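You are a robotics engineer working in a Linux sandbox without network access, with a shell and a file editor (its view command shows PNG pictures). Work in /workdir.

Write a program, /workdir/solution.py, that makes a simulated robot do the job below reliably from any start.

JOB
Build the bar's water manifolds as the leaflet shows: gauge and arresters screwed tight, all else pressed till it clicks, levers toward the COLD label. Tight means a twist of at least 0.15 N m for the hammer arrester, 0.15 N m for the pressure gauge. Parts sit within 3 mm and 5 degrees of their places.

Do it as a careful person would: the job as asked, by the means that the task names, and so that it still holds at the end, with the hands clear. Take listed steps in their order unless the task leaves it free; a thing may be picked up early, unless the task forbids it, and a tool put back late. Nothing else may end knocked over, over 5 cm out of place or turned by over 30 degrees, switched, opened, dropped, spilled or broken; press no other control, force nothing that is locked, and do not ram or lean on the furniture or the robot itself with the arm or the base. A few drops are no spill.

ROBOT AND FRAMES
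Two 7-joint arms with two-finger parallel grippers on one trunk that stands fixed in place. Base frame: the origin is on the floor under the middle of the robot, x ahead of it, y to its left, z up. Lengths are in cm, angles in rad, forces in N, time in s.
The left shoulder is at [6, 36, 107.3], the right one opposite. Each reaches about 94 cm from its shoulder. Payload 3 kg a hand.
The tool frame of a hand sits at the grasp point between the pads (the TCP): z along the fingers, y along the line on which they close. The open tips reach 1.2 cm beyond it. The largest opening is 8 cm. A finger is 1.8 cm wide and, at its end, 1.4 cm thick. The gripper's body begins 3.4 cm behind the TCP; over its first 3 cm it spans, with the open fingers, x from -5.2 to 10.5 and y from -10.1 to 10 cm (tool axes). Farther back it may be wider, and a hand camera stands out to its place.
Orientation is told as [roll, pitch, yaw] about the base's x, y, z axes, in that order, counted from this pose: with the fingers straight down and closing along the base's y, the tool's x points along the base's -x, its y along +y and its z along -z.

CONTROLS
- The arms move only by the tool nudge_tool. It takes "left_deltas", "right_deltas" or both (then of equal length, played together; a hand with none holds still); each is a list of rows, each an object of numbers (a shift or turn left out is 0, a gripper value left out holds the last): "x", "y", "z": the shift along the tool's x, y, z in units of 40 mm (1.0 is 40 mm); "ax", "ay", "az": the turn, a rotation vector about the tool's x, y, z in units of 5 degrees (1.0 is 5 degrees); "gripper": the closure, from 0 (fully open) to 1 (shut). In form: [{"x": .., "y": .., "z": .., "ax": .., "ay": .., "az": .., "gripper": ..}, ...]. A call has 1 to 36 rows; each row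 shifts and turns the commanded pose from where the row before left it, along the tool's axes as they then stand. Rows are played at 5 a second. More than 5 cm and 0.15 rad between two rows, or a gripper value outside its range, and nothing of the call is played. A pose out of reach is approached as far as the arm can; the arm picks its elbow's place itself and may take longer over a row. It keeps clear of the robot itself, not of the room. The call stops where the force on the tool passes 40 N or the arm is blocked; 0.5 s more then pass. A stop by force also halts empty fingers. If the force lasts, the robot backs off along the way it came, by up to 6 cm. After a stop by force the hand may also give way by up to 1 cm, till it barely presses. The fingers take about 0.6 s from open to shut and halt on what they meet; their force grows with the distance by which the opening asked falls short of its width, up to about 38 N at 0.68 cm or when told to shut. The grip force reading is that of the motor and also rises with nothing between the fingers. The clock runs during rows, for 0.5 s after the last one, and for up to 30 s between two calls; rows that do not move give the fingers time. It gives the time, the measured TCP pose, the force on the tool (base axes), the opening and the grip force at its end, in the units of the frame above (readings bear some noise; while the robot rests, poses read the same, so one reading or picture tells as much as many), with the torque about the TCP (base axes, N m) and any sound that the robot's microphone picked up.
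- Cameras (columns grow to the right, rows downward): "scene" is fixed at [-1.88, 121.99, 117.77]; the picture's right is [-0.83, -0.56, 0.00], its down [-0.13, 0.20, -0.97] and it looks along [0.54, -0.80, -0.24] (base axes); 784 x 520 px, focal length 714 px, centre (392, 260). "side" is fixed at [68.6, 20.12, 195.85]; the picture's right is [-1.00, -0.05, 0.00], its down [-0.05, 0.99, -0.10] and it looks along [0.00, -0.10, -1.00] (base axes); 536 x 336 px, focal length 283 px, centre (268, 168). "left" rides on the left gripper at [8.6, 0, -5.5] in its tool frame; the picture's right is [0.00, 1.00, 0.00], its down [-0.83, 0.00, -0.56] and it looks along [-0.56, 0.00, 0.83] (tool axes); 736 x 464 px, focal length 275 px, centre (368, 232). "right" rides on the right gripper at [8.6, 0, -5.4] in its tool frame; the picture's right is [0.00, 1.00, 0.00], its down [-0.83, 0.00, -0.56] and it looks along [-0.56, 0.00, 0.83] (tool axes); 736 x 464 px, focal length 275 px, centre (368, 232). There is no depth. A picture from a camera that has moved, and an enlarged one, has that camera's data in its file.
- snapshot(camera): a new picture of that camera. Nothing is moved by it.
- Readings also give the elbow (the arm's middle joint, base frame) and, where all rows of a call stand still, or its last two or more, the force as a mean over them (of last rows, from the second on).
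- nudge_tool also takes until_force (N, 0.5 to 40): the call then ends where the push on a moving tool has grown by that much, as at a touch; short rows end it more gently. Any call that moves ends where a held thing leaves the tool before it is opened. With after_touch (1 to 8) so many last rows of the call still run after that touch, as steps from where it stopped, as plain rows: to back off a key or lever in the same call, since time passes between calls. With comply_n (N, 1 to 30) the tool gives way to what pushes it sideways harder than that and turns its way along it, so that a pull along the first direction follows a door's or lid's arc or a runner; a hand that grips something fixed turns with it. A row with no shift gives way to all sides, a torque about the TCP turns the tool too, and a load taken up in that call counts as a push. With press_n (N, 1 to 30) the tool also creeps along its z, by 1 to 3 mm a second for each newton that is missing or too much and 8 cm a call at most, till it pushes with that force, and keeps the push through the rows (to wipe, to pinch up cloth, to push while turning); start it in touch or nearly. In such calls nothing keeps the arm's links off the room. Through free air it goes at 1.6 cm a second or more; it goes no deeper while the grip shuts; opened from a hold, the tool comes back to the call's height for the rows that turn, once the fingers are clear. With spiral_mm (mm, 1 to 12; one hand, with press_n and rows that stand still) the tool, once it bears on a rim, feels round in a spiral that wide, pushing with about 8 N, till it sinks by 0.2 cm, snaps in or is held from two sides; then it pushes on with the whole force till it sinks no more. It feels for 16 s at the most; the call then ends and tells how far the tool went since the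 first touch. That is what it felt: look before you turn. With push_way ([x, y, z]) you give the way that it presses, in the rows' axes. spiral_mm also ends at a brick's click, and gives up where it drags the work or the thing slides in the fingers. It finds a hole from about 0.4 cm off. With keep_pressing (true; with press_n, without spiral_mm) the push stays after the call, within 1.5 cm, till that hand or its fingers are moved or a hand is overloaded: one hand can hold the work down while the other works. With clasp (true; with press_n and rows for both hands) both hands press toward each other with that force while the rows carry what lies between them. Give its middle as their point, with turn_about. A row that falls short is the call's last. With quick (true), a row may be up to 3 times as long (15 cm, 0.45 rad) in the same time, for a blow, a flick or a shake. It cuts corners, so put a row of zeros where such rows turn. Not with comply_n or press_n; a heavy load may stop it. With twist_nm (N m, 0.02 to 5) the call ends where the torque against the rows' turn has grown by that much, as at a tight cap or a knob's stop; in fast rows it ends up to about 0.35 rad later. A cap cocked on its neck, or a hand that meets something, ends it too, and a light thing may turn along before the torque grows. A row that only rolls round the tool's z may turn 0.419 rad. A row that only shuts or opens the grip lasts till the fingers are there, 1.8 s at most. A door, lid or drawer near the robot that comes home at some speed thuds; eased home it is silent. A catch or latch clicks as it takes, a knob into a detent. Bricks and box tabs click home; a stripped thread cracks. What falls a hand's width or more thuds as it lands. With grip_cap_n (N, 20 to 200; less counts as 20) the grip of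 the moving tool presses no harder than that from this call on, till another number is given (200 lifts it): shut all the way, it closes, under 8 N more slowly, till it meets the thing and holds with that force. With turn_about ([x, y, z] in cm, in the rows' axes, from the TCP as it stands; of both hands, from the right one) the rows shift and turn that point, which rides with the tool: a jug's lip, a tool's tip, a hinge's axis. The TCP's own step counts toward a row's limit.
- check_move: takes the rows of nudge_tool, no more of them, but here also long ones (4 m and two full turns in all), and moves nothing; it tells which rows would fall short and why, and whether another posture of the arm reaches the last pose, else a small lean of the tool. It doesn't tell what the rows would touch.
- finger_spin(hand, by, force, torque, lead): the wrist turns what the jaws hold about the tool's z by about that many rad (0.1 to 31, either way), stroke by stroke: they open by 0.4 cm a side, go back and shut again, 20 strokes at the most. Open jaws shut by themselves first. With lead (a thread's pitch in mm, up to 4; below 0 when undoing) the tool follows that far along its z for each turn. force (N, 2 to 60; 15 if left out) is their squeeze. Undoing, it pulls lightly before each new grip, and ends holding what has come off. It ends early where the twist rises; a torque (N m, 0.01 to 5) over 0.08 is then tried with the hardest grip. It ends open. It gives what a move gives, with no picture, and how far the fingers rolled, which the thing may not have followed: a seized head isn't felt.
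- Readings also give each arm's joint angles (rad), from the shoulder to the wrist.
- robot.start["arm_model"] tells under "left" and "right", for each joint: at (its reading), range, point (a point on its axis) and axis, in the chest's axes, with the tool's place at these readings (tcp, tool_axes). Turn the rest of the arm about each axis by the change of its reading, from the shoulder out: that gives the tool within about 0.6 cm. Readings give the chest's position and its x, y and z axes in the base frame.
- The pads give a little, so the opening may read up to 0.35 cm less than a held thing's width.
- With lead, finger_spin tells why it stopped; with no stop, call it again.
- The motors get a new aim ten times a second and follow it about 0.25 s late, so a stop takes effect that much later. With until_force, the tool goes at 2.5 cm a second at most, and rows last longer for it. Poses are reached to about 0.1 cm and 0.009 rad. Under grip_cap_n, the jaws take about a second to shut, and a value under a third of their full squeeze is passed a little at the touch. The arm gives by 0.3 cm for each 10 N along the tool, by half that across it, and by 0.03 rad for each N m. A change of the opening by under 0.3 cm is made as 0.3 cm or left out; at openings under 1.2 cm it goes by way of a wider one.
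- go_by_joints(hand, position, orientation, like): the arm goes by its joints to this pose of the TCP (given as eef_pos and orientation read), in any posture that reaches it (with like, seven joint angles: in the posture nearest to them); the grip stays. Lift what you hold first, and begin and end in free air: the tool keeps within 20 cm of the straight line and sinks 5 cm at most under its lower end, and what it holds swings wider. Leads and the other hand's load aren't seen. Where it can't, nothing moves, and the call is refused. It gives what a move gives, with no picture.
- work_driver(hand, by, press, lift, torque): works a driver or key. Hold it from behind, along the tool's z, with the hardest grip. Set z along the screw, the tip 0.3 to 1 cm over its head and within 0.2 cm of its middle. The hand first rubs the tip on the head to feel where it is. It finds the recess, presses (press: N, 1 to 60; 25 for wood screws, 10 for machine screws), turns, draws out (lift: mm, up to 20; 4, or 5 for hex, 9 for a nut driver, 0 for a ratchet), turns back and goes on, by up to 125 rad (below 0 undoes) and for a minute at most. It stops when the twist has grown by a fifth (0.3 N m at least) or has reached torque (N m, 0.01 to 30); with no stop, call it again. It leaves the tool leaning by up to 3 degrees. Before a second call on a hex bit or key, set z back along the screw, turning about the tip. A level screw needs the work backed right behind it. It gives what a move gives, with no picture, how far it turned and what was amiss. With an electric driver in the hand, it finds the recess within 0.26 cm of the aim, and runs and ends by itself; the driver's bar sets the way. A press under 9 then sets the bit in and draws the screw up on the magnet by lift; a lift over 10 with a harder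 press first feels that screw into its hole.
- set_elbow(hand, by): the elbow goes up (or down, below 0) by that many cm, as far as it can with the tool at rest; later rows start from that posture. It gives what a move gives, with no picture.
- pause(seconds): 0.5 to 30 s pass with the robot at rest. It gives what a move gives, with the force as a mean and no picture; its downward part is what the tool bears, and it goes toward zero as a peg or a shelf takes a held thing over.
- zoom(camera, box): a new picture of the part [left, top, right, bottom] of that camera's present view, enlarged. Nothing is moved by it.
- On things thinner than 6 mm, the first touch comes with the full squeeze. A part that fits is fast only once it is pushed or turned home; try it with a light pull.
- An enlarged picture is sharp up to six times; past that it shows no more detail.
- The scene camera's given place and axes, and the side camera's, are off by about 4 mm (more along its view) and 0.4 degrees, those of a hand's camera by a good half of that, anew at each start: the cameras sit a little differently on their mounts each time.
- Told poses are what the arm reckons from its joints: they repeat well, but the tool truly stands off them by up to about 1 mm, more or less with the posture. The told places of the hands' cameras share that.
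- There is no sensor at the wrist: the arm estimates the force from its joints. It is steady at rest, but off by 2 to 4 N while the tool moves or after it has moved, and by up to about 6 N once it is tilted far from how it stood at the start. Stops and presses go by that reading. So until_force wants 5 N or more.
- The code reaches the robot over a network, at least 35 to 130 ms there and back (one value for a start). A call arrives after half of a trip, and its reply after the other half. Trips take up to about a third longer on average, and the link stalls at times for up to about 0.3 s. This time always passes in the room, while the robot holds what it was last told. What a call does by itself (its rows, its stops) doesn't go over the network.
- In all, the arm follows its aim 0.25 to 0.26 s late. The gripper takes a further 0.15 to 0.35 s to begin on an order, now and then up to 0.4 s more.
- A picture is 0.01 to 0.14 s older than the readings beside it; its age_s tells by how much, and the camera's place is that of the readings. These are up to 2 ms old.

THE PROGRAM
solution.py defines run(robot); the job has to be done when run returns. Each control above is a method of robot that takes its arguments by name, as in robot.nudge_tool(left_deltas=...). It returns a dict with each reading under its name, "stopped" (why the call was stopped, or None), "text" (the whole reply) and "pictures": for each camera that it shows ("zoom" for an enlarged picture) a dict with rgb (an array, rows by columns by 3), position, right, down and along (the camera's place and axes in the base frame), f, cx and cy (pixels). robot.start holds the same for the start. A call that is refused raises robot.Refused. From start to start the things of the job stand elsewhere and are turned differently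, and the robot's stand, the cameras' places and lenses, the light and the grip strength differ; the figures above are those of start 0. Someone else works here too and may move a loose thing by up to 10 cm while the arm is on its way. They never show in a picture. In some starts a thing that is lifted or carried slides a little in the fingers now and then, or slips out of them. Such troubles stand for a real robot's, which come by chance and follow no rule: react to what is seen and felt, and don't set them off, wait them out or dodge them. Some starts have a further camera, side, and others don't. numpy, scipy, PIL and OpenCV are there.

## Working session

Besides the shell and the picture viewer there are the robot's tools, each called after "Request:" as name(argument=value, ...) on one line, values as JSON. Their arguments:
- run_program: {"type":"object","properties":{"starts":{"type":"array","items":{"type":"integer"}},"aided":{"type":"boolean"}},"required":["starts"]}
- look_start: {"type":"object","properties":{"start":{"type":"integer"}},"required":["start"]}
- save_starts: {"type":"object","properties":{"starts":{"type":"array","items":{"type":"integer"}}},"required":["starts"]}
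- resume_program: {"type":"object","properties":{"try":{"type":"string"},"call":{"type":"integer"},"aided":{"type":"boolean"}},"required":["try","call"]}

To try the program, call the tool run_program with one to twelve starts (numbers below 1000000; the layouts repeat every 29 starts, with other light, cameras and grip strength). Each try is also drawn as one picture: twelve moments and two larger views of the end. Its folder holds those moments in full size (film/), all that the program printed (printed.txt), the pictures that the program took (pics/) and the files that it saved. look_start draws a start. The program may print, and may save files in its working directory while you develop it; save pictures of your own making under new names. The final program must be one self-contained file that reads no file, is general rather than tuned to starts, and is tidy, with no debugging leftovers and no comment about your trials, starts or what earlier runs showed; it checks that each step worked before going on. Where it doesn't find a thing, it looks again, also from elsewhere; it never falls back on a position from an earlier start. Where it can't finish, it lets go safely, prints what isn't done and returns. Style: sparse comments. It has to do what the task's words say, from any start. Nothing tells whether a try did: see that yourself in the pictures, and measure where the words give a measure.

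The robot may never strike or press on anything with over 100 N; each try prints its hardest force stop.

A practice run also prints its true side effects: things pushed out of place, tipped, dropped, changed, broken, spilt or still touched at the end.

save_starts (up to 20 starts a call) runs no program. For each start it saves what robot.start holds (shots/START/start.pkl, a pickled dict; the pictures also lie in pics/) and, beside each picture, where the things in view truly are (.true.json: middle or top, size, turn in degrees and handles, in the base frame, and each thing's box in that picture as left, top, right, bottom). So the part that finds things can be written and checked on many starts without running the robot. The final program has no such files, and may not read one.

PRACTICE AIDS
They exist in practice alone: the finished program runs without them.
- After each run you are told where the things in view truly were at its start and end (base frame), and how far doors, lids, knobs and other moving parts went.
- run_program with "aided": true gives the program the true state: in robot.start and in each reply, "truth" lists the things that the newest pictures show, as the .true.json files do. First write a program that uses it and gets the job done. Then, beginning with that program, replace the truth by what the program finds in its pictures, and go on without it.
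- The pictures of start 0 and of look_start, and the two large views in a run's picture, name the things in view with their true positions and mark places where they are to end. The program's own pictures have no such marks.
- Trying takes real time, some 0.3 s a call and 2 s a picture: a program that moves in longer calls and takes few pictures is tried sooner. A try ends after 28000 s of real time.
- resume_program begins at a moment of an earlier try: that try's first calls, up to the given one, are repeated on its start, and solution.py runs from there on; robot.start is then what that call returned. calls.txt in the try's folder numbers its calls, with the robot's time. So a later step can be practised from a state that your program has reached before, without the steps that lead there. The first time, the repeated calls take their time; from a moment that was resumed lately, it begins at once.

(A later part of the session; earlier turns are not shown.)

```bash
cd /workdir; cat src/c_fit.py src/d_parts.py
```

```text
WOOD, COPPER, BRASS, RED, BLUE, BLACK, WHITE, DARK, HIDDEN = range(9)
# log(R/G), log(G/B) and log brightness of each paint
TINT = np.array([[0.22, 0.32, 0], [0.7, 0.7, 0], [0.27, 1.05, 0], [1.35, 0.15, 0], [-0.55, -0.8, 0],
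                 [0.1, 0.1, -1.5], [0.04, 0.08, 0.7], [0.4, 0.3, -1.3], [0, 0, 0]])


def likeness(tint):
    """How much each pixel looks like each paint, judged against the bench's wood, and whether it looks like that."""
    some = tint[::6, ::6].reshape(-1, 3)
    wood = some[(np.abs(some - (0.2, 0.33, 5.2)) < (0.15, 0.18, 0.7)).all(1)]
    a, b, light = np.moveaxis(tint - np.median(np.vstack([wood, [(0.2, 0.33, 5.2)] * 50]), 0).astype(np.float32), 2, 0)
    shade, warm = np.clip(-0.5 - light, 0, 1), a + 0.3 * np.maximum(light, -0.65)
    rules = ([warm - 0.22, b - 0.3 * a + 0.5 * shade, 0.3 + a - b],
             [np.maximum(b - a - 0.27, np.min([a - 0.33, b - 0.7 * a, -0.14 - 0.2 * light], 0))],
             [warm - 0.38, 0.3 * a - b - 0.2 * shade], [-0.48 - b],
             [-0.12 - 0.3 * light, -0.06 - b, b + 0.48, 0.25 - a], [0.5 + 0.4 * light, -0.1 - b, b + 0.48, 0.03 - a])
    like = [np.clip(128 + 1500 * np.min(rule, 0), 0, 255).astype(np.uint8) for rule in rules]
    return np.array([255 - np.max(like, 0), *like]), np.abs(a) + 0.3 * np.abs(light) + 0.3 * np.abs(b) < 0.22


class View:
    """A picture with its camera's pose (x right, y down, z along) and the solids that hide parts of it."""

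    def __init__(self, picture, mount=np.eye(4), hiders=()):
        axes = Rotation.from_matrix(np.c_[picture["right"], picture["down"], picture["along"]])
        self.told = pose(picture["position"], axes.as_matrix())
        self.T, self.f, self.hiders = self.told @ mount, picture["f"], list(hiders)
        self.c = np.array([picture["cx"], picture["cy"]]) - 0.5
        self.rgb = cv2.GaussianBlur(np.asarray(picture["rgb"], np.float32), (0, 0), 0.7)
        self.size = np.array(self.rgb.shape[1::-1])
        log = np.log(self.rgb + 10)
        self.tint = np.dstack([log[..., 0] - log[..., 1], log[..., 1] - log[..., 2], log.max(2)])
        self.like, self.wood = likeness(self.tint)

    def project(self, P, T=None):
        T = self.T if T is None else T
        Q = (P - T[:3, 3]) @ T[:3, :3]
        depth = np.maximum(Q[..., 2], 1e-3)
        return self.c + self.f * Q[..., :2] / depth[..., None], depth

    def rays(self, uv):
        return unit(np.c_[(uv - self.c) / self.f, np.ones(len(uv))]) @ self.T[:3, :3].T

    def inside(self, uv, margin=0):
        return ((uv >= margin) & (uv < self.size - 1 - margin)).all(-1)


def sample(image, uv):
    uv = np.asarray(uv, np.float32)
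    return cv2.remap(image, uv[..., 0], uv[..., 1], cv2.INTER_LINEAR, borderMode=cv2.BORDER_REPLICATE)


def cast(scene, origin, rays):
    """Distance and paint of the first solid on each ray; scene is a list of (solids, pose)."""
    depth, paint = np.full(len(rays), np.inf), np.full(len(rays), WOOD)
    for solids, T in scene:
        o, local = (origin - T[:3, 3]) @ T[:3, :3], rays @ T[:3, :3]
        for solid in solids:
            t = solid.hit(o, local)
            closer = t < depth
            depth[closer], paint[closer] = t[closer], solid.paint
    return depth, paint


def outline(solids, T, view, others=(), spacing=5.0):
    """Points on the visible borders between paints: (point, normal in the picture, paint behind, paint ahead)."""
    eye, ends = apply(inv(T), view.T[:3, 3]), []
    for s in solids:
        if s.paint != HIDDEN:
            front = s.n @ eye > s.d
            a, b = front[s.edges[:, 2]], front[s.edges[:, 3]]
            ends.append(s.v[s.edges[(a != b) | (s.sharp & a & b), :2]])
    ends = np.vstack(ends)
    uv, depth = view.project(apply(T, ends))
    length = np.linalg.norm(uv[:, 1] - uv[:, 0], axis=1) * (depth.min(1) > 1)
    total = np.r_[0, np.cumsum(np.minimum(length, 2500))]
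    at = np.arange(spacing / 2, total[-1], spacing)
    i = np.searchsorted(total, at, "right") - 1
    s = ((at - total[i]) / (total[i + 1] - total[i]))[:, None]
    P = ends[i, 0] * (1 - s) + ends[i, 1] * s
    normal = unit(uv[i, 1] - uv[i, 0])[:, ::-1] * [1, -1]
    px, depth = view.project(apply(T, P))
    keep = view.inside(px, 4)
    P, normal, px, depth = P[keep], normal[keep], px[keep], depth[keep]
    step = normal * np.maximum(0.6, 0.03 * view.f / depth)[:, None]
    scene = [(solids, T), *others, *view.hiders]
    reach, paint = cast(scene, view.T[:3, 3], view.rays(np.vstack([px - step, px + step])))
    reach, paint = reach.reshape(2, -1), paint.reshape(2, -1)
    own = np.linalg.norm(apply(T, P) - view.T[:3, 3], axis=1)
    keep = (paint[0] != paint[1]) & (paint.max(0) != HIDDEN) & (np.abs(reach.min(0) - own) < 0.9)
    return P[keep], normal[keep], paint[0, keep], paint[1, keep]


def match(solids, T, view, reach, others=()):
    """Seeks each outline point's border in the picture, up to reach cm away."""
    P, normal, behind, ahead = outline(solids, T, view, others)
    if not len(P):
        return P, normal, np.zeros((0, 2)), np.zeros(0), np.zeros(0)
    px, depth = view.project(apply(T, P))
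    span = int(np.clip(reach * view.f / np.median(depth), 2, 80))
    k = int(np.clip(0.06 * view.f / np.median(depth), 2, 4))
    t = np.arange(-span - k - 1, span + k + 2)
    line = px[:, None] + t[:, None] * normal[:, None]
    change = TINT[behind] - TINT[ahead]
    change[:, :2] *= np.where(change[:, 2:] == 0, 1, 1.5)
    profile = np.einsum("ntc,nc->nt", sample(view.tint, line), change) / (change ** 2).sum(1)[:, None]
    kernel = np.r_[np.ones(k), 0, -np.ones(k)] / k
    drop = ndimage.correlate1d(profile, kernel, axis=1, mode="nearest")
    score = np.where(np.abs(t) <= span, np.minimum(drop, 0.6 + 0.2 * drop) * (1 - 0.35 * (t / span) ** 2), -9)
    best, n = score.argmax(1), np.arange(len(P))
    strength = np.clip((drop[n, best] - 0.1) / 0.3, 0, 1)
    strength *= drop[n, best] >= np.maximum(drop[n, best - 1], drop[n, best + 1]) - 0.02
    rgb = sample(view.rgb, line)
    contrast = unit(rgb[n, best - 2] - rgb[n, best + 2] + 1e-3)
    around = best[:, None] + np.arange(-2, 3)
    slope = np.einsum("ntc,nc->nt", rgb[n[:, None], around - 1] - rgb[n[:, None], around + 1], contrast)
    slope = np.maximum(slope - 0.4 * slope.max(1, keepdims=True), 0) + 1e-6
    offset = (slope * t[around]).sum(1) / slope.sum(1)
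    return P, normal, px + offset[:, None] * normal, strength, 0.02 + 0.3 * depth / view.f


def misfit(found, T, view, camera=None):
    """How far (cm) each matched border lies off the model's."""
    P, normal, target = found[:3]
    px, depth = view.project(apply(T, P), camera)
    return ((px - target) * normal).sum(1) * depth / view.f


def solve(residual, weight, x, sigma, scale, rounds=4):
    """Robust least squares with a Gaussian prior (sigma) about zero."""
    for _ in range(rounds):
        r = residual(x)
        J = np.array([(residual(x + d) - r) / 1e-4 for d in np.eye(len(x)) * 1e-4]).T
        w = weight / (1 + (r / scale) ** 2) ** 2
        x = x - np.linalg.solve(J.T @ (w[:, None] * J) + np.diag(sigma ** -2.0), J.T @ (w * r) + x / sigma ** 2)
    return x


def weights(found):
    return np.concatenate([f[3] * min(1, 60 / (len(f[3]) + 1)) / f[4] ** 2 for f in found])


def fit(solids, T0, views, sigma, reach, others, move):
    """Fits a pose to the pictures. Gives the pose, the share of the outline found there, and its point count."""
    x, sigma = np.zeros(len(sigma)), np.array(sigma, float)
    for r in [r for r in (2.0, 1.2, 0.8, 0.5) if r <= reach] + [0.3, 0.15, 0.15]:
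        found = [match(solids, move(T0, x), v, r, others) for v in views]
        w = weights(found)
        if len(w) < 8:
            return T0, 0.0, 0

        def residual(x):
            T = move(T0, x)
            return np.concatenate([misfit(f, T, v) for f, v in zip(found, views)])

        x = solve(residual, w, x, sigma, r * 0.6)
    strength, error = (np.concatenate([f[i] for f in found]) for i in (3, 4))
    return move(T0, x), float(np.mean(np.minimum(1, 2 * strength) * (np.abs(residual(x)) < 3 * error))), len(w)
BENCH = 74.0
ALONG_X, ALONG_Y = turn(Y * np.pi / 2), turn(-X * np.pi / 2)


def valve_solids(paint):
    return [lathe([(1.24, -1), (1.24, 1)], BRASS), lathe([(1.2, -2.25), (1.2, 2.25)], BRASS),
            lathe([(1.26, 2.25), (1.26, 3.05)], paint), lathe([(1.26, -3.05), (1.26, -2.25)], paint),
            lathe([(0.85, -3.055), (0.85, 3.055)], DARK), lathe([(0.46, 1), (0.46, 1.8)], BRASS, ALONG_Y, 16),
            block([(0.4, 1.6, 1.8), (0.5, 1.7, 1.95), (0.5, 1.7, 2.35), (0.4, 1.6, 2.5)], paint, ALONG_Y)]


def manifold_solids(paint, start, clamps, nipples):
    pipe, end = pose(Z * 2.15) @ ALONG_X, 15.13
    solids = [lathe([(1.42, start + 0.5), (1.42, end - 0.5)], COPPER, pipe),
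              lathe([(1.27, start), (1.52, start + 0.25), (1.52, start + 1.2)], COPPER, pipe),
              lathe([(1.52, end - 1.2), (1.52, end - 0.25), (1.27, end)], COPPER, pipe)]
    solids += [block([(0.9, 1.8, 0), (0.9, 1.8, 3.65), (0.7, 1.6, 3.85)], paint, pose(X * x)) for x in clamps]
    solids += [lathe([(0.79, 2.15), (0.79, 6.45), (0.67, 6.6)], COPPER, pose(X * x)) for x in OUTLETS]
    for x in nipples:
        solids += [lathe([(1.1, 3.3), (1.1, 4.41), (0.95, 4.56)], BRASS, flat(x, 0, 0, np.pi / 2), 6),
                   lathe([(0.6, 4.56), (0.6, 5.5), (0.48, 5.9)], BRASS, pose(X * x), 16)]
    return solids


def board_solids():
    solids = [box((-18, -8.5, 0), (18, 8.5, 1.8), WOOD), box((-2.5, -8.15, 1.8), (2.5, -6.35, 1.83), BLUE),
              box((-15.5, 2.9, 1.8), (-10.5, 5.1, 1.83), RED)]
    for paint, x, y in SOCKETS:
        for s in (-1, 1):
            for a, b, at in ((0.2, 2.26, (x + s * 1.16, y, 0)), (1.36, 0.2, (x, y + s * 2.06, 0))):
                solids.append(block([(a, b, 1.8), (a, b, 2.38), (a - 0.12, b - 0.12, 2.5)], paint, pose(at)))
    return solids


def stub_solids(paint, at=np.eye(4)):
    return [lathe([(0.78, 0), (0.78, 7.1)], paint, at), lathe([(0.9, 7.1), (0.9, 8.2), (0.7, 8.4)], BLACK, at)]


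OUTLETS = (-5.5, 0, 5.5)
SOCKETS = (BLUE, -8.8, -4), (BLUE, 8.8, -4), (RED, -2.75, 4), (RED, 8.8, 4)
HOLES = [(BLUE if (i + j) % 2 else RED, pose((6 * i - 6, 6 * j - 3, 0.8))) for i in range(3) for j in range(2)]
RACK = box((-9, -5.5, 0), (9, 5.5, 3), WOOD)
SOLIDS = {
    "board": board_solids(),
    "leaflet": [box((0, -21, 0), (0.1, 21, 30), WHITE), box((0.05, -23, -2), (0.15, 23, 30), WOOD)],
    "rack": [RACK],
    "full rack": [RACK] + [s for paint, at in HOLES for s in stub_solids(paint, at)],
    "cold manifold": manifold_solids(BLUE, -15.13, (-8.8, 8.8), (-12.2, 12.2)),
    "hot manifold": manifold_solids(RED, -8.57, (-2.75, 8.8), (12.2,)),
    "cold valve": valve_solids(BLUE),
    "hot valve": valve_solids(RED),
    "cold stub": stub_solids(BLUE),
    "hot stub": stub_solids(RED),
    "arrester": [lathe([(0.9, 1.5), (1.26, 2.0), (1.26, 7.6), (1.15, 8.0), (0.8, 8.2)], COPPER),
                 lathe([(1.37, 1.4), (1.37, 1.455)], DARK, sides=6), lathe([(1.38, 0), (1.38, 1.45)], BRASS, sides=6),
                 lathe([(0.7, -0.005), (0.7, 1)], HIDDEN, sides=16)],
    "gauge": [lathe([(1.3, 0), (1.3, 1.5)], HIDDEN, sides=16),
              lathe([(2.1, 1.5), (2.3, 1.7), (2.3, 3.52), (2.15, 3.72)], BLACK), lathe([(2.05, 3.6), (2.05, 3.74)], WHITE)],
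}
# The ways in which each can rest on a level surface; for parts, upright comes first.
RESTS = {
    "leaflet": [pose(Z * 0.8) @ turn(Y * 30 * DEG)],
    "board": [np.eye(4)],
    "rack": [np.eye(4)],
    "manifold": [np.eye(4)] + [pose(Z * 1.8) @ turn(X * s * np.pi / 2) for s in (1, -1)],
    "valve": [pose(Z * 3.05), *(pose(Z * 1.25) @ turn(-X * 14 * DEG) @ turn(Y * s * np.pi / 2) for s in (1, -1)),
              pose(Z * 3.05) @ turn(Y * np.pi)],
    "stub": [np.eye(4), pose(Z * 0.82) @ ALONG_X],
    "arrester": [np.eye(4), pose(Z * 1.28) @ ALONG_X],
    "gauge": [np.eye(4), pose(Z * 2.3) @ ALONG_X, pose(Z * 3.74) @ turn(X * np.pi)],
}
ROUND = ("stub", "arrester", "gauge")
ROWS = {"cold": -4, "hot": 4}
SEATS = {"arrester": [pose((12.2, y, 6.4)) for y in ROWS.values()], "gauge": [pose((-12.2, -4, 6.4))]}
for row, y in ROWS.items():
    SEATS[row + " manifold"] = [pose((0, y, 1.8))]
    SEATS[row + " valve"] = [flat(x, y, 9.45, np.pi) for x in OUTLETS]
    SEATS[row + " stub"] = [pose((x, y, 10.4)) for x in OUTLETS]


def finger_solids(width):
    def ring(z, x, inner, outer):
        return [(x, inner, z), (-x, inner, z), (-x, outer, z), (x, outer, z)]

    rings = ((ring(1.35, 1.05, -0.2, 1.3), ring(-0.8, 1.05, -0.2, 1.7)),
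             (ring(-0.8, 1.05, 0, 1.7), ring(-2.4, 1.2, 0.4, 2.9)),
             (ring(-2.4, 1.2, 0.1, 2.9), ring(-4.4, 1.2, -0.1, 2.9)))
    return [Solid(r, HIDDEN, turn(Z * a) @ pose(Y * width / 2)) for r in rings for a in (0, np.pi)] + [PALM]


PALM = box((-1.9, -10.2, -5), (1.9, 10.2, -3.4), HIDDEN)
```

```bash
cd /workdir; cat src/e_find.py src/f_robot.py
```

```text
def scan(solids, T, pitch, ways):
    """The points and paints that parallel rays meet on the solids from each of these ways."""
    points, paints = [], []
    for way in unit(np.array(ways, float)):
        frame = rot(unit(np.cross(Z, way + (1e-6, 0, 0))) * np.arccos(way[2]))
        corners = apply(T, np.vstack([s.v for s in solids])) @ frame
        lo, hi = corners.min(0), corners.max(0)
        ticks = [np.linspace(a + 0.02, b - 0.02, int((b - a) / pitch) + 2) for a, b in zip(lo[:2], hi[:2])]
        eye = frame @ ((lo + hi) / 2 + 3000 * Z)
        rays = unit(np.stack(np.meshgrid(*ticks, hi[2]), -1).reshape(-1, 3) @ frame.T - eye)
        depth, paint = cast([(solids, T)], eye, rays)
        points.append(eye + rays[depth < np.inf] * depth[depth < np.inf, None])
        paints.append(paint[depth < np.inf])
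    return np.vstack(points), np.concatenate(paints)


def choose(points, paints, most, first=COPPER):
    order = np.random.default_rng(0).permutation(len(points))
    chosen = np.concatenate([order[paints[order] == p][:most] for p in range(first, DARK)])
    return points[chosen], paints[chosen]


@lru_cache
def surface(kind):
    points, paints = scan(SOLIDS[kind], np.eye(4), 0.25, [X, -X, Y, -Y, Z, -Z])
    return points, choose(points, paints, 90)[0]


class Thing:
    def __init__(self, kind, T=np.eye(4)):
        self.kind, self.family, self.solids, self.T = kind, kind.split()[-1], SOLIDS[kind], T
        self.cloud, self.probes = surface(kind)

    def at(self, T):
        other = copy(self)
        other.T = T
        return other

    def add(self, part, seat):
        self.solids = self.solids + [Solid(s.rings, s.paint, seat) for s in part.solids]
        self.cloud = np.vstack([self.cloud, apply(seat, part.cloud)])
        self.probes = np.vstack([self.probes, apply(seat, part.probes[::3])])

    def middle(self):
        return apply(self.T, self.cloud.mean(0))


def scene_of(things):
    return [(t.solids, t.T) for t in things]


def on_bench(T, x):
    return nudged(T, np.array([x[0], x[1], 0, 0, 0, x[2]]))


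class Evidence:
    """For level grids above the bench: how much the pictures agree that each cell bears a paint."""

    def __init__(self, views, lo, hi, cell):
        self.lo, self.cell, self.views, self.levels = np.array(lo), cell, views, {}
        self.shape = np.ceil((hi - self.lo) / cell).astype(int)
        self.open = [np.ones(v.size[::-1], np.uint8) for v in views]
        for view, mask in zip(views, self.open):
            for solids, T in view.hiders:
                for s in solids:
                    cv2.fillConvexPoly(mask, cv2.convexHull(view.project(apply(T, s.v))[0].astype(np.int32)), 0)

    def blend(self, images, z):
        cells = np.moveaxis(np.indices(self.shape), 0, 2) * self.cell + self.lo
        cells, total, count = np.dstack([cells, np.full(self.shape, z)]).astype(np.float32), 0.012, 0.1
        for view, mask, image in zip(self.views, self.open, images):
            uv, depth = view.project(cells)
            weight = sample(mask, uv) * view.inside(uv) * np.clip(depth, 0, 1) * (30 / np.maximum(depth, 30)) ** 2
            total, count = total + weight * sample(image, uv) / 255, count + weight
        return (total / count).astype(np.float32)

    def layer(self, paint, z):
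        if (paint, z) not in self.levels:
            self.levels[paint, z] = self.blend([view.like[paint] for view in self.views], z)
        return self.levels[paint, z]

    def bare_bench(self):
        wood = self.blend([view.wood * np.uint8(255) for view in self.views], BENCH) > 0.55
        return np.argwhere(ndimage.binary_opening(wood, np.ones((12, 12)))) * self.cell + self.lo

    def poses(self, thing, rest):
        """The likeliest (score, pose) of a thing that rests this way."""
        if thing.kind == "leaflet":
            points, paints = scan(thing.solids, rest, self.cell, [Z])
            low = points[:, 2] < BENCH + 3
            points, paints = choose(points[low], paints[low], 200, WOOD)
        else:
            ways = [Z] + [2 * Z + d for d in (X, -X, Y, -Y)]
            points, paints = choose(*scan(thing.solids, rest, self.cell, ways), 32)
        middle = np.r_[(points.min(0) + points.max(0))[:2] / 2, 0]
        points = points - middle
        radius = np.linalg.norm(points[:, :2], axis=1).max()
        pad, (rows, columns) = int(radius / self.cell) + 2, self.shape
        keys = list(zip(paints, np.round((points[:, 2] - 0.2) / self.cell) * self.cell))
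        layers = {key: np.pad(self.layer(*key), pad) for key in set(keys)}
        yaws = np.linspace(0, 2 * np.pi, int(np.clip(4 * radius / self.cell, 4, 150)), endpoint=False)
        yaws = yaws[np.cos(yaws) > 0.6] if thing.kind == "leaflet" else yaws
        best, best_yaw = np.zeros(self.shape, np.float32), np.zeros(self.shape)
        for yaw in yaws:
            sums = {paint: np.zeros_like(best) for paint in set(paints)}
            for key, (i, j, _) in zip(keys, np.round(points @ rot(Z * yaw).T / self.cell).astype(int) + pad):
                sums[key[0]] += layers[key][i:i + rows, j:j + columns]
            score = np.prod([total / np.sum(paints == paint) + 0.05 for paint, total in sums.items()], 0)
            best_yaw[score > best] = yaw
            best = np.maximum(best, score)
        best = best ** (1 / len(sums))
        peaks = np.argwhere((best == ndimage.maximum_filter(best, 7)) & (best > 0.22))
        peaks = sorted(map(tuple, peaks), key=lambda p: -best[p])[:16]
        return [(best[p], flat(*self.lo + np.array(p) * self.cell, 0, best_yaw[p]) @ pose(-middle) @ rest) for p in peaks]


def agreement(thing, views, others):
    """How well the pictures show the thing's paints where it should be seen, and how much of it is in view."""
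    points = apply(thing.T, thing.probes)
    total, count = np.zeros(8), np.zeros(8)
    for view in views:
        uv = view.project(points)[0]
        uv = uv[view.inside(uv)]
        if len(uv):
            rays, eye = view.rays(uv), view.T[:3, 3]
            depth, paint = cast(scene_of([thing]), eye, rays)
            shown = (depth < cast(scene_of(others) + view.hiders, eye, rays)[0]) & (paint < DARK) & (paint > WOOD)
            u, v = np.round(uv[shown]).astype(int).T
            weight = np.minimum(1, 30 / depth[shown]) ** 2
            total += np.bincount(paint[shown], weight * view.like[paint[shown], v, u] / 255, 8)
            count += np.bincount(paint[shown], weight, 8)
    weight = np.minimum(count, 30)
    return weight @ (total / (count + 1e-9)) / (weight.sum() + 1e-9), count.sum() / len(points)


def lever_turn(valve, views, others):
    """How far a valve has to be turned about its axis for the lever to be where the pictures show it."""
    angles, paint = wrap(np.arange(36) * 10 * DEG), valve.solids[-1].paint
    lever = np.array(list(product((-0.3, 0, 0.3), (1.95, 2.35), np.linspace(-1.5, 1.5, 9))))
    points = apply_each(np.array([valve.T @ turn(Z * a) for a in angles]), lever)
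    scene, gain = [(valve.solids[:-2], valve.T), *scene_of(others)], 0
    for view in views:
        uv, rays = view.project(points)[0], (points - view.T[:3, 3]).reshape(-1, 3)
        depth, behind = cast(scene + view.hiders, view.T[:3, 3], unit(rays))
        shown = ((np.linalg.norm(rays, axis=1) < depth) & (behind != paint)).reshape(36, -1) & view.inside(uv)
        gain = gain + np.mean(shown * (sample(view.like[paint], uv) / 255 - 0.4), 1) / len(views)
    gain = ndimage.gaussian_filter1d(gain, 1, mode="wrap")
    return angles[gain.argmax()] if gain.max() > gain[0] + 0.12 else 0


def overlaps(thing, others):
    for other in others:
        points = apply(inv(other.T) @ thing.T, thing.probes)
        if np.mean(np.any([(points @ s.n.T < s.d + 0.2).all(1) for s in other.solids], 0)) > 0.15:
            return True
    return False


def fit_thing(thing, views, others, sigma, reach, move):
    """Like fit, with the arrester's nut tried in several turns."""
    found = []
    for spin in np.arange(4 if thing.kind == "arrester" else 1) * 15 * DEG:
        T, share, count = fit(thing.solids, thing.T @ turn(Z * spin), views, sigma, reach, scene_of(others), move)
        found.append((T @ turn(-Z * spin), share, count))
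    return max(found, key=lambda f: f[1])


def settle(thing, views, others):
    """The thing shifted to where the pictures show it, and a score that is over 1 where it clearly stands."""
    T, quality, _ = fit_thing(thing, views, others, (1, 1, 0.2), 0.8, on_bench)
    likely, seen = agreement(thing.at(T), views, others)
    return thing.at(T), (likely + quality / 2) * (seen > 0.12)


def search(thing, evidence, others, rests, count=1):
    """Up to count things like this one that the pictures show clear of the others, each with its score."""
    guesses = sorted((g for rest in rests for g in evidence.poses(thing, rest)), key=lambda g: -g[0])
    guesses = (thing.at(T) for _, T in guesses if not overlaps(thing.at(T), others))
    found = [settle(guess, evidence.views, others) for guess in islice(guesses, count + 3)
             if agreement(guess, evidence.views, others)[0] > 0.25]
    kept = []
    for guess, score in sorted(found, key=lambda f: -f[1]):
        if not overlaps(guess, [t for t, _ in kept]):
            kept.append((guess, score))
    return kept[:count]


def calibrate(views, things):
    """Fits both cameras' true seats (views: a list for each) along with the places of the things that they show."""
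    every = [(k, v) for k, own in enumerate(views) for v in own]
    start, x = [t.T for t in things], np.zeros(12 + 3 * len(things))
    sigma = np.r_[np.tile([0.2, 0.2, 0.3, 0.005, 0.005, 0.005], 2), np.tile([1, 1, 0.1], len(things))]

    def unpack(x):
        return [nudged(np.eye(4), m) for m in x[:12].reshape(2, 6)], [on_bench(T, d) for T, d in zip(start, x[12:].reshape(-1, 3))]

    def residual(x):
        mounts, poses = unpack(x)
        cameras = {v: v.told @ mounts[k] for k, v in every}
        return np.concatenate([misfit(f, poses[i], v, cameras[v]) for i, v, f in found])

    for reach in 0.7, 0.35, 0.2:
        found = [(i, v, match(t.solids, t.T, v, reach, scene_of(things[:i] + things[i + 1:])))
                 for i, t in enumerate(things) for _, v in every]
        found = [f for f in found if len(f[2][0]) > 15]
        x = solve(residual, weights([f for _, _, f in found]), x, sigma, reach * 0.5, 3)
        mounts, poses = unpack(x)
        for k, v in every:
            v.T = v.told @ mounts[k]
        for thing, T in zip(things, poses):
            thing.T = T
    return mounts
class Trouble(Exception):
    """A step went wrong and can be tried again."""


class Stuck(Trouble):
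    """As things seem to stand, no step can be tried."""


def tool(p, yaw=0.0, pitch=0.0, roll=0.0):
    return pose(p, rot(Z * yaw) @ rot(Y * pitch) @ rot(X * roll) @ DOWN)


def steps(way, length, angle):
    """The way's poses after the first, with more put in between so that no step is too long."""
    out = []
    for A, B in zip(way, way[1:]):
        d, a = gap(A, B)
        n = int(max(1, np.ceil(d / length), np.ceil(a / angle)))
        out += [between(A, B, (i + 1) / n) for i in range(n)]
    return out


class Hand:
    def __init__(self, robot, name):
        self.robot, self.name, self.side = robot, name, 1 if name == "left" else -1
        self.shoulder = np.add(robot.start["arm_model"][name]["point"][0], robot.start["chest position"])
        self.mount, self.heard, self.load, self.held, self.girth = np.eye(4), "", None, np.eye(4), 0
        self.read(robot.start)
        self.aim, self.camera = self.pose, inv(self.pose) @ View(robot.start["pictures"][name]).told
        self.parking = tool((36, 66 * self.side, 108))

    def read(self, reply):
        def get(key):
            return np.array(reply[f"{self.name}_{key}"], float)

        self.pose = pose(get("eef_pos"), Rotation.from_euler("xyz", get("orientation")).as_matrix() @ DOWN)
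        self.force, self.torque, self.joints = get("force"), get("torque"), get("joint angles")
        self.width, self.stopped, self.text = float(get("width")), reply["stopped"], reply["text"]
        self.heard += str(reply.get("heard", ""))

    def call(self, control, **arguments):
        reply = getattr(self.robot, control)(hand=self.name, **arguments)
        self.read(reply)
        self.aim = self.pose
        return reply

    def spin(self, by, **options):
        return abs(self.call("finger_spin", by=by, force=25, **options).get("fingers rolled", 0))

    def play(self, rows, **options):
        self.read(self.robot.nudge_tool(**{self.name + "_deltas": rows}, **options))

    def follow(self, way, length=4.5, angle=0.14, width=None, **options):
        """Moves the tool through the poses; tells whether it got through without a stop."""
        poses = [self.aim] + steps([self.aim, *way], length, angle)
        rows = []
        for A, B in zip(poses, poses[1:]):
            D = inv(A) @ B
            values = np.r_[D[:3, 3] / 4, rotvec(D[:3, :3]) / (5 * DEG)]
            rows.append(dict(zip(("x", "y", "z", "ax", "ay", "az"), values.tolist())))
        if width is not None:
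            rows[0]["gripper"] = 1 - width / 8
        for i in range(0, len(rows), 36):
            self.play(rows[i:i + 36], **options)
            self.aim = poses[min(i + 36, len(rows))]
            d, a = gap(self.aim, self.pose)
            self.aim = between(self.aim, self.pose, 1 if self.stopped or d > 0.4 or a > 0.03 else 0.5)
            if self.stopped:
                return False
        return True

    def hold_still(self, rows, **options):
        self.play([{"x": 0.0}] * rows, **options)
        self.aim = self.pose

    def grip(self, width):
        self.play([{"gripper": 1 - width / 8}])
        self.aim = self.pose

    def rise(self, height, length=1.5):
        return self.follow([shifted(self.aim, Z * height)], length)

    def view(self):
        view = View(self.robot.snapshot(camera=self.name)["pictures"][self.name], self.mount)
        self.aim = self.pose = view.told @ inv(self.camera)
        view.hiders = [(finger_solids(self.width), self.pose)]
        return view
```

```bash
cd /workdir; cat src/g_plan.py
```

```text
Grip = namedtuple("Grip", "tool width cost fits skew slack", defaults=(False, 0, 1.5))
Move = namedtuple("Move", "hand part grasp held grip goal cost")
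LEANS = (0, 12, 24, 36, 42, 48, 54, 60, 66, 72, 90, 105, 120, 132)
SPINS = np.arange(24) * 15 * DEG
DOWNWARD = pose(R=DOWN)
EXTRA_MOVE = 1.0


def hull_points(solids, pitch):
    points = np.vstack([scan(solids, np.eye(4), pitch, [X, -X, Y, -Y, Z])[0]] + [s.v for s in solids])
    return points[np.unique(np.round(points / pitch * 1.5), axis=0, return_index=True)[1]]


FINGER = hull_points([box((-0.9, 0, -0.7), (0.9, 1.45, 1.2), HIDDEN), box((-1.1, 0.4, -3.4), (1.1, 2.6, -2.4), HIDDEN),
                      box((-1, 0.3, -2.4), (1, 2.0, -1.3), HIDDEN)], 0.7)
BODY = hull_points([block([(3, 10.2, -11), (2.6, 10.2, -6), (1.9, 10.2, -3.4)], HIDDEN),
                    box((-5.25, -1.6, -8.1), (-3.1, 1.6, -4.4), HIDDEN), box((-2, -11, -16), (2, 11, -11), HIDDEN),
                    lathe([(4.6, -17), (4.6, -11)], HIDDEN, sides=12), box((3, -0.8, -10), (8, 0.8, -7), HIDDEN),
                    block([(0.95, 1.3, -1.35), (0.95, 1.3, 1.35)], HIDDEN, pose((9.35, 0, -6.63)) @ turn(Y * 56 * DEG))],
                   1.3)


def finger_points(openings):
    one = FINGER + np.reshape(openings, (-1, 1, 1)) / 2 * Y
    return np.concatenate([one, one * (1, -1, 1)], 1)


def opening(grip):
    return min(8, grip.width / np.cos(grip.skew) + 2.6 * abs(np.tan(grip.skew)) + grip.slack)


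def clear_of(kind, G, width):
    """Whether the hand at G touches the part nowhere but between its pads."""
    points = apply(G, np.vstack([*finger_points([width + 0.25, width + 1.5]), BODY]))
    return not any((points @ s.n.T < s.d + 0.08).all(1).any() for s in SOLIDS[kind])


def grasps(at, spins, leans, height, lying):
    """Tool poses on a round handle along z; lying is how high its axis is when it lies on the bench."""
    for spin, lean, side in product(spins, [a * DEG for a in leans], (1, -1)):
        if lean or side > 0:
            c, s = np.cos(lean), np.sin(lean)
            ahead = max(1.2 * c + 0.9 * s, 1.0)
            off = max(0, 1.2 * s + 0.9 * abs(c) + 0.22 - lying) * (lean > 20 * DEG)
            yield at @ turn(Z * spin) @ pose((side * off, 0, height(ahead))) @ turn(Y * side * lean) @ DOWNWARD, lean


def pinch(rest, handle, yaw, roll, pitch, width):
    """The tool, open to that width, as low over a handle of a lying part as the bench allows."""
    R = rot(Z * yaw) @ rot(X * roll) @ rot(Y * pitch) @ DOWN
    up, handle = rot(Z * yaw) @ rot(X * roll) @ Z, apply(rest, handle)
    low = apply(pose(handle, R), finger_points([width])[0])[:, 2].min()
    return inv(rest) @ pose(handle + up * (0.2 - low) / up[2], R)


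def valve_grips():
    for end in np.eye(4), turn(Y * np.pi):
        for spin in -14 * DEG, 14 * DEG:
            for G, _ in grasps(end, (spin, spin + np.pi), LEANS[2:], lambda ahead: 1.85 + ahead, 1.25):
                if G[1, 2] > 0:
                    yield Grip(G, 2.45, 0.3)
        for spin, back in product(np.arange(-2, 3) * 15 * DEG, (0, 1)):
            for G, lean in grasps(end, [spin + np.pi * (back - 0.5)], LEANS[:4], lambda _: 2.35, 9):
                yield Grip(G, 2.45, spin ** 2 + lean, not lean and not back and end[2, 2] > 0)
    for rest, side, pitch in product(RESTS["valve"][1:3], (1, -1), range(-50, 51, 10)):
        yield Grip(pinch(rest, (0, 0, 0), side * np.pi / 2, 0, pitch * DEG, 7.6), 6.1, 0.6)


def manifold_grips(kind, middle, clamps):
    for x in OUTLETS:
        cost, close = ((x - middle) / 4) ** 2, abs(x - middle) < 3.5
        for G, lean in grasps(pose(X * x), (np.pi / 2, -np.pi / 2), LEANS, lambda ahead: 4.15 + ahead, 1.8):
            for out, back in (0, 0), (0.4, 0), (0.8, 0), (0.4, 0.5), (0.8, 0.5):
                moved = shifted(G, (0, -back * np.sign(G[1, 2]), out))
                if clear_of(kind, moved, 1.57):
                    yield Grip(moved, 1.57, cost + out + 2 * back, close and lean < 0.5)
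                    break
        for G, lean in grasps(pose(X * x), [s for s in SPINS[::2] if abs(np.cos(s)) > 0.1], LEANS[:3], lambda _: 5.4, 9):
            yield Grip(G, 1.57, cost + 0.4, close and lean < 0.5)
    for x, width in [(x, 3.85) for x in clamps] + [(x, 2.84) for x in (-2.75, 2.75) if x not in clamps]:
        at = pose((x, 0, 2.15 if width < 3 else 1.92)) @ ALONG_X @ turn(Z * np.pi / 2)
        for G, _ in grasps(at, (0, np.pi), range(54, 127, 12), lambda _: 0, 1.8):
            yield Grip(G, width, ((x - middle) / 5) ** 2 + 0.3)


def round_grips(kind, width, lying, top, lower, most):
    for G, lean in grasps(np.eye(4), [0], LEANS, lambda _: top, lying):
        yield Grip(G, width, lean * (lean <= most), lean <= most)
    for height, diameter in lower:
        for G, _ in grasps(np.eye(4), [0], LEANS[5:], lambda _: height, lying):
            if clear_of(kind, G, diameter + 0.3):
                yield Grip(G, diameter, 0.3)


@lru_cache
def far_grips(family):
    """Less sure grips on a lying part: narrow, rolled, or skew, so that the closing fingers swing the part."""
    heights, width = {"arrester": ((0.8, 2, 3.3, 4.1, 4.9, 6, 7.2), 2.52), "valve": ((-2.9, 2.9), 2.45),
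                      "stub": ((0.6, 2, 3.3, 4.6, 6), 1.56)}.get(family, ((), 0))
    ways = [(0, 0, 1.5), (0, 0, 0.6), (8, 0, 1.5), (8, 0, 0.6), (15, 0, 1.5)]
    ways += [(0, 20, 1.2), (8, 20, 1.2), (0, 35, 1.2), (0, 45, 1.2), (0, 52, 1.2)] * (family != "valve")
    found, pitches = [], {s * a for a in (0, 10, 20, 30, 36, 40, 44, 48, 54) for s in (1, -1)}
    for z, pitch, (roll, skew, slack), rest in product(heights, pitches, ways, RESTS.get(family, [])[1:3]):
        overhang = (1.8 + width * np.sin(skew * DEG)) / np.cos(skew * DEG) / 2 - 0.3
        for r, s, yaw in set(product((roll, -roll), (skew, -skew), (0, np.pi))):
            if not skew or overhang < z < 8.2 - overhang:
                grip = Grip(None, width, 2.5 + roll / 6 + skew / 12 - slack, False, s * DEG, slack)
                found.append(grip._replace(tool=pinch(rest, Z * z, yaw, r * DEG, pitch * DEG, opening(grip))))
    return found


GRIPS = {"cold manifold": list(manifold_grips("cold manifold", 0, (-8.8, 8.8))),
         "hot manifold": list(manifold_grips("hot manifold", 3.3, (-2.75, 8.8))),
         "valve": list(valve_grips()),
         "stub": list(round_grips("hot stub", 1.82, 0.82, 7.6, [(4.2, 1.56), (1.6, 1.56)], 0.25)),
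         "arrester": list(round_grips("arrester", 2.52, 1.28, 6.6, [(4.6, 2.52), (2.8, 2.52)], 0)),
         "gauge": list(round_grips("gauge", 4.5, 2.3, 2.9, [(-0.15, 2.4)], 0))}
GRIPS["board"] = [g._replace(tool=SEATS[row + " manifold"][0] @ g.tool) for row in ROWS
                  for g in GRIPS["cold manifold"] if g.fits]


class Ground:
    """The heights of what stands on the bench, each widened by a choice of margins (cm)."""
    LO, SHAPE, CELL = np.array([10.0, -90.0]), (460, 740), 0.25

    def __init__(self, things):
        top, self.maps = np.full(self.SHAPE, BENCH, np.float32), {}
        for thing in things:
            points = apply(thing.T, thing.cloud)
            np.maximum.at(top.reshape(-1), self.index(points), points[:, 2].astype(np.float32))
        for k in range(1, 35):
            top = cv2.dilate(top, cv2.getStructuringElement(cv2.MORPH_RECT if k % 2 else cv2.MORPH_CROSS, (3, 3)))
            if k * self.CELL in (0.25, 0.75, 1.5, 2.5, 3.5, 6.5, 8.5):
                self.maps[k * self.CELL] = top

    @classmethod
    def index(cls, points):
        cells = ((points[..., :2] - cls.LO) / cls.CELL).astype(np.int32)
        return np.clip(cells[..., 0], 0, cls.SHAPE[0] - 1) * cls.SHAPE[1] + np.clip(cells[..., 1], 0, cls.SHAPE[1] - 1)

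    def room(self, points, margin):
        return (points[..., 2] - self.maps[margin].reshape(-1)[self.index(points)]).min(-1)

    def arm_room(self, balls):
        return np.minimum(self.room(balls, 3.5) - 6, self.room(balls, 6.5) - 3)


def rate(hand, tools, openings, ground, bare):
    """The cost of each tool pose: inf where it is out of reach or meets something (the fingers: something on bare)."""
    cost = np.full(len(tools), np.inf)
    i = np.flatnonzero(np.linalg.norm(tools[:, :3, 3] - 20.7 * tools[:, :3, 2] - hand.shoulder, axis=1) < 81)
    tips = apply_each(tools[i], finger_points(np.broadcast_to(openings, len(tools))[i]))
    fits = bare.room(tips, 0.25) > 0.1
    i, tight = i[fits], bare.room(tips[fits], 0.75) < 0
    body = apply_each(tools[i], BODY)
    fits = ground.room(body, 0.75) > 0.45
    i, tight = i[fits], 0.6 * tight[fits] + 0.4 * np.clip(1.5 - ground.room(body[fits], 1.5), 0, 2)
    for part in np.array_split(np.arange(len(i)), len(i) // 300 + 1):
        strain, _, balls = postures(tools[i[part]], hand.shoulder, hand.side)
        room = ground.arm_room(balls)
        crowded = 0.3 * np.clip(6 - ground.room(balls, 8.5), 0, 3) + 4 * np.maximum(0, 0.6 - room)
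        cost[i[part]] = np.where(room > 0, strain + tight[part] + crowded, np.inf)
    return cost + 0.8 * (1 - tools[:, 2, 2] ** 2) + 6 * np.maximum(0, 0.62 + tools[:, 2, 2])


def variants(part):
    """The poses that a part may be taken to have; a lying round part is turned as in its rest first."""
    T, axis = part.T, part.T[:3, 2]
    if part.family not in ROUND:
        return [T]
    if abs(axis[2]) > 0.8:
        return [T @ turn(Z * spin) for spin in SPINS]
    level = pose(T[:3, 3], np.c_[np.cross(unit(np.cross(Z, axis)), axis), unit(np.cross(Z, axis)), axis])
    return [level, level @ turn(Z * np.pi)]


def layings(part):
    """The ways to lay the part on its side."""
    rests = RESTS[part.family][1:3]
    return [rests[0], rests[0] @ turn(Z * np.pi)] if part.family in ROUND else rests


def grips(part):
    return GRIPS.get(part.kind) or GRIPS[part.family]


def sensible(tools):
    return (tools[..., 2, 2] < -0.3) & (np.abs(tools[..., 2, 1]) < 0.3)


def holds(part, hands, things):
    """The ways to take hold of the part, as moves without a goal, cheapest first."""
    bare, ground, found = Ground(things), Ground(things + [part]), []
    for poses, some in (variants(part), grips(part)), (variants(part)[:1], far_grips(part.family)):
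        options = [Move(None, part, nudged(T @ g.tool, np.r_[0, 0, 0, Z * g.skew]), inv(g.tool), g, None, g.cost)
                   for T, g in product(poses, some) if sensible(T @ g.tool)]
        for hand in hands if options else ():
            costs = rate(hand, np.array([m.grasp for m in options]), [opening(m.grip) for m in options], ground, bare)
            found += [m._replace(hand=hand, cost=m.cost + c) for m, c in zip(options, costs) if c < np.inf]
        if any(m.cost < 2.5 for m in found) or abs(part.T[2, 2]) > 0.8:
            break
    return sorted(found, key=lambda m: m.cost)


def moves(options, goals, costs, ground):
    """The best move to each of the goals that has one, cheapest first."""
    goals, costs = np.reshape(goals, (-1, 4, 4)), np.ravel(costs)
    best, tried, worked = [None] * len(goals), set(), []
    for option in options:
        tools, key = goals @ inv(option.held), (option.hand, id(option.grip))
        i = np.flatnonzero(sensible(tools) & (costs < np.inf))
        if len(i) and key not in tried and worked.count(option.hand) < 6:
            tried.add(key)
            total = rate(option.hand, tools[i], option.grip.width + option.grip.slack, ground, ground)
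            total += option.cost + costs[i]
            total += 0.15 * np.arccos(np.clip(tools[i, :3, 0] @ option.grasp[:3, 0], -1, 1))
            worked += [option.hand] * int(total.min() < np.inf)
            for k, cost in zip(i, total):
                if cost < (best[k].cost if best[k] else np.inf):
                    best[k] = option._replace(goal=goals[k], cost=cost)
    return sorted(filter(None, best), key=lambda m: m.cost)


def spots(part, rests, ground, area, merit, count=16):
    """Poses (place by turn) in which the part can rest on free bench inside area, and their costs."""
    free = area & (ground.maps[0.25] < BENCH + 0.1)
    space = (ndimage.distance_transform_edt(free) * Ground.CELL).reshape(-1)
    cells = np.argwhere(free[::8, ::8]) * 8 * Ground.CELL + Ground.LO
    cells = np.c_[cells, np.full(len(cells), BENCH)]
    turned = [turn(Z * yaw) @ rest for rest in rests for yaw in SPINS]
    turned = [shifted(T, -part.at(T).middle() * (1, 1, 0)) for T in turned]
    room = np.array([space[Ground.index(cells[:, None] + apply(T, part.probes[::4]))].min(1) for T in turned]).T
    cost = np.where(room > 1.2, 0.05 * np.maximum(0, 6 - room) ** 2, np.inf) + merit(cells)[:, None]
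    rank, chosen = cost.min(1), []
    while len(chosen) < count and rank.min() < np.inf:
        chosen.append(rank.argmin())
        rank[np.linalg.norm(cells - cells[chosen[-1]], axis=1) < 6] = np.inf
    return np.reshape([[shifted(T, cells[i]) for T in turned] for i in chosen], (-1, len(turned), 4, 4)), cost[chosen]


def distances(hand, points):
    return np.linalg.norm(points[..., :2] - hand.shoulder[:2], axis=-1)


class Route:
    """The ways from the bench to some seats, for one part among things that stay where they are."""

    def __init__(self, part, seats, hands, things, area):
        self.part, self.hands, self.things, self.ground, self.area = part, hands, things, Ground(things), area
        self.seats = np.array([T @ turn(Z * a) for T in seats for a in (SPINS if part.family in ROUND else [0])])
        last = [(rate(hand, self.seats @ g.tool, opening(g), self.ground, self.ground).min() + g.cost, hand, g)
                for hand, g in product(hands, grips(part)) if g.fits]
        self.last = sorted((f for f in last if f[0] < np.inf), key=lambda f: f[0])

    def places(self, options, rests, count):
        def merit(cells):
            reach = [np.min([np.maximum(0, np.abs(distances(h, cells) - 60) - 10) for h in hands], 0)
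                     for hands in ({m.hand for m in options} or self.hands, {f[1] for f in self.last[:6]} or self.hands)]
            come, go = (np.linalg.norm(cells - p, axis=1) for p in (self.part.middle(), self.seats[:, :3, 3].mean(0)))
            return 0.1 * sum(reach) + 0.01 * (come + go) + 0.1 * np.maximum(0, 24 - go)

        return spots(self.part, rests, self.ground, self.area, merit, count if options else 0)

    def onward(self, goals, ways):
        """For each goal, the cost of going on from there by the best of these (cost, hand, grip)."""
        best = np.full(goals.shape[:-2], np.inf)
        for cost, hand, grip in ways:
            tools = goals @ grip.tool
            i = sensible(tools)
            best[i] = np.minimum(best[i], cost + rate(hand, tools[i], opening(grip), self.ground, self.ground))
        return best

    def direct(self, options):
        fitting = {(hand, id(grip)) for _, hand, grip in self.last}
        options = [m for m in options if (m.hand, id(m.grip)) in fitting]
        return moves(options, self.seats, np.zeros(len(self.seats)), self.ground)[:1]

    def upright(self, options, count=16):
        """The best move that stands the part where it can be taken to a seat."""
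        goals, costs = self.places(options, RESTS[self.part.family][:1], count)
        onward = self.onward(goals, [f for hand in self.hands for f in [f for f in self.last if f[1] is hand][:5]])
        if self.part.family in ROUND:
            onward = onward.min(1, keepdims=True)
        return moves(options, goals, costs + onward + EXTRA_MOVE, self.ground)[:1]

    def lying(self, options):
        """The best move that lays the part where it can be stood up."""
        goals, costs = self.places(options, layings(self.part), 10)
        raising = [g for g in grips(self.part) if g.cost < 0.7 and -0.7 < g.tool[2, 2] < -0.45]
        if self.part.family in ROUND:
            raising += [g._replace(tool=turn(Z * np.pi) @ g.tool) for g in raising]
        onward = self.onward(goals, [(g.cost, hand, g) for hand, g in product(self.hands, raising)])
        for move in moves(options, goals, costs + onward, self.ground)[:4]:
            for then in self.upright(holds(self.part.at(move.goal), self.hands, self.things), 8):
                return [move._replace(cost=move.cost + then.cost)]
        return []

    def best(self, options):
        """The first move of the cheapest way to a seat."""
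        found = []
        for way, enough in (self.direct, 4), (self.upright, 7), (self.lying, 0):
            found = sorted(found + way(options), key=lambda m: m.cost)
            if found and found[0].cost < enough:
                break
        return found[:1]

    def roomy(self, options):
        """Moves that leave the part, resting in any way, well clear of other things; those with a way on first."""
        space = clearances(self.things)

        def merit(cells):
            reach = np.min([np.abs(distances(hand, cells) - 60) for hand in self.hands], 0)
            return 0.1 * np.maximum(0, reach - 10) + 0.4 * np.maximum(0, 14 - space[Ground.index(cells)])

        rests = RESTS[self.part.family][::3] + layings(self.part)
        found = moves(options, *spots(self.part, rests, self.ground, self.area, merit), self.ground)
        for move in found[:80:10]:
            for then in self.best(holds(self.part.at(move.goal), self.hands, self.things)):
                return [move._replace(cost=move.cost + then.cost + EXTRA_MOVE)], found
        return [], found

    def aside(self, options):
        """The best move that leaves the part on free bench."""
        return self.upright(options) or self.lying(options) or sum(self.roomy(options), [])[:1]


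def inner_area(points):
    """The convex hull of the points less a margin, as a mask like Ground's."""
    cells = ((points[:, :2] - Ground.LO) / Ground.CELL).astype(np.int32)
    hull = cv2.fillConvexPoly(np.zeros(Ground.SHAPE, np.uint8), cv2.convexHull(cells[:, ::-1].copy()), 1)
    return ndimage.distance_transform_edt(hull) * Ground.CELL > 3


def clearances(things):
    return (ndimage.distance_transform_edt(Ground(things).maps[0.25] < BENCH + 0.1) * Ground.CELL).reshape(-1)


def berth(board, rack, hands, fixed, loose, area):
    """How the board has to be shifted for the rack's hand to reach all outlets, and for any hand all nipples."""
    shifts = np.array([(x, y, 0.0) for x in range(-26, 9, 2) for y in range(-24, 25, 2)])
    outlets, nipples = (apply(board.T, [T[:3, 3] for kind in kinds for T in SEATS[kind]]) + shifts[:, None]
                        for kinds in (("cold stub", "hot stub"), ("arrester", "gauge")))
    hand = min(hands, key=lambda h: distances(h, rack.T[:3, 3]))
    reach = np.maximum(distances(hand, outlets).max(1), np.min([distances(h, nipples) for h in hands], 0).max(1))
    length = np.linalg.norm(shifts, axis=1)
    if reach[length.argmin()] < 77.5:
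        return np.zeros(3)
    plate = apply(board.T, [(x, y, 0) for x in np.linspace(-18, 18, 19) for y in np.linspace(-8.5, 8.5, 7)])
    sweep = Ground.index(plate + shifts[:, None, None] * np.linspace(0, 1, 9)[:, None, None])
    space = clearances(fixed)[sweep].min(2)
    cost = 0.5 * np.maximum(0, reach - 75) + 0.04 * length + 0.3 * np.maximum(0, 5 - space[:, -1])
    cost += sum(0.4 * (clearances([t])[sweep].min((1, 2)) < 2.5) for t in loose)
    core = apply(board.T, list(product((-13, 13), (-4, 4), [0]))) + shifts[:, None]
    safe = area.reshape(-1)[Ground.index(core)].all(1) & (space.min(1) > np.minimum(2.5, space[:, 0] - 0.3))
    return shifts[np.where(safe & (length > 3) | (length == 0), cost, np.inf).argmin()]


def spread(T):
    """A tool pose as place, lean (a level rotation vector) and yaw."""
    axis = np.cross(-Z, T[:3, 2])
    lean = axis * np.arccos(np.clip(-T[2, 2], -1, 1)) / (np.linalg.norm(axis) + 1e-9)
    return np.r_[T[:3, 3], lean, heading(-rot(-lean) @ T[:3, 0])]


def path(hand, goal, ground, points):
    """Poses that take the tool (and these points of it) up, across above everything, and down to the goal."""
    ends = np.array([spread(hand.aim), spread(goal)])
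    for end, roll in zip(ends, (hand.joints[6], postures(goal[None], hand.shoulder, hand.side)[1][0, 6])):
        natural = hand.side * roll + heading(end[:3] - hand.shoulder)
        end[6] = natural + wrap(end[6] - natural)
    change = ends[1] - ends[0]
    count = int(max(np.linalg.norm(change[:3]) / 4, np.linalg.norm(change[3:]) / 0.125)) + 2
    line = np.array([pose(v[:3], rot(v[3:6]) @ rot(Z * v[6]) @ DOWN) for v in np.linspace(*ends, count)])
    lowest = BENCH + (10 if np.linalg.norm(change[:2]) > 5 else 3)
    for _ in range(12):
        cost, _, balls = postures(line, hand.shoulder, hand.side)
        body = apply_each(line, points)
        room = np.minimum(ground.room(body, 2.5) - 2, body[..., 2].min(1) - lowest)
        room = np.minimum(room, np.where(cost < np.inf, ground.arm_room(balls) - 1.5, 0))
        if room.min() > -0.05 and cost.max() < np.inf:
            break
        line[:, 2, 3] = np.maximum(line[:, 2, 3], (line[:, 2, 3] - room)[room < 0].max(initial=0))
        out = (line[:, :3, 3] - hand.shoulder) * (1, 1, 0)
        out = unit(out) * np.sign(np.linalg.norm(out, axis=1) - 58)[:, None]
        line[:, :3, 3] -= out * ndimage.maximum_filter1d((cost == np.inf) * (room.min() > -0.05), 3)[:, None]
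    rises, sinks = (abs(a[2, 3] - b[2, 3]) > 0.5 for a, b in ((hand.aim, line[0]), (goal, line[-1])))
    return [line[0]] * 2 * int(rises) + list(line[1:]) + [line[-1], goal] * int(sinks) + [goal]
```

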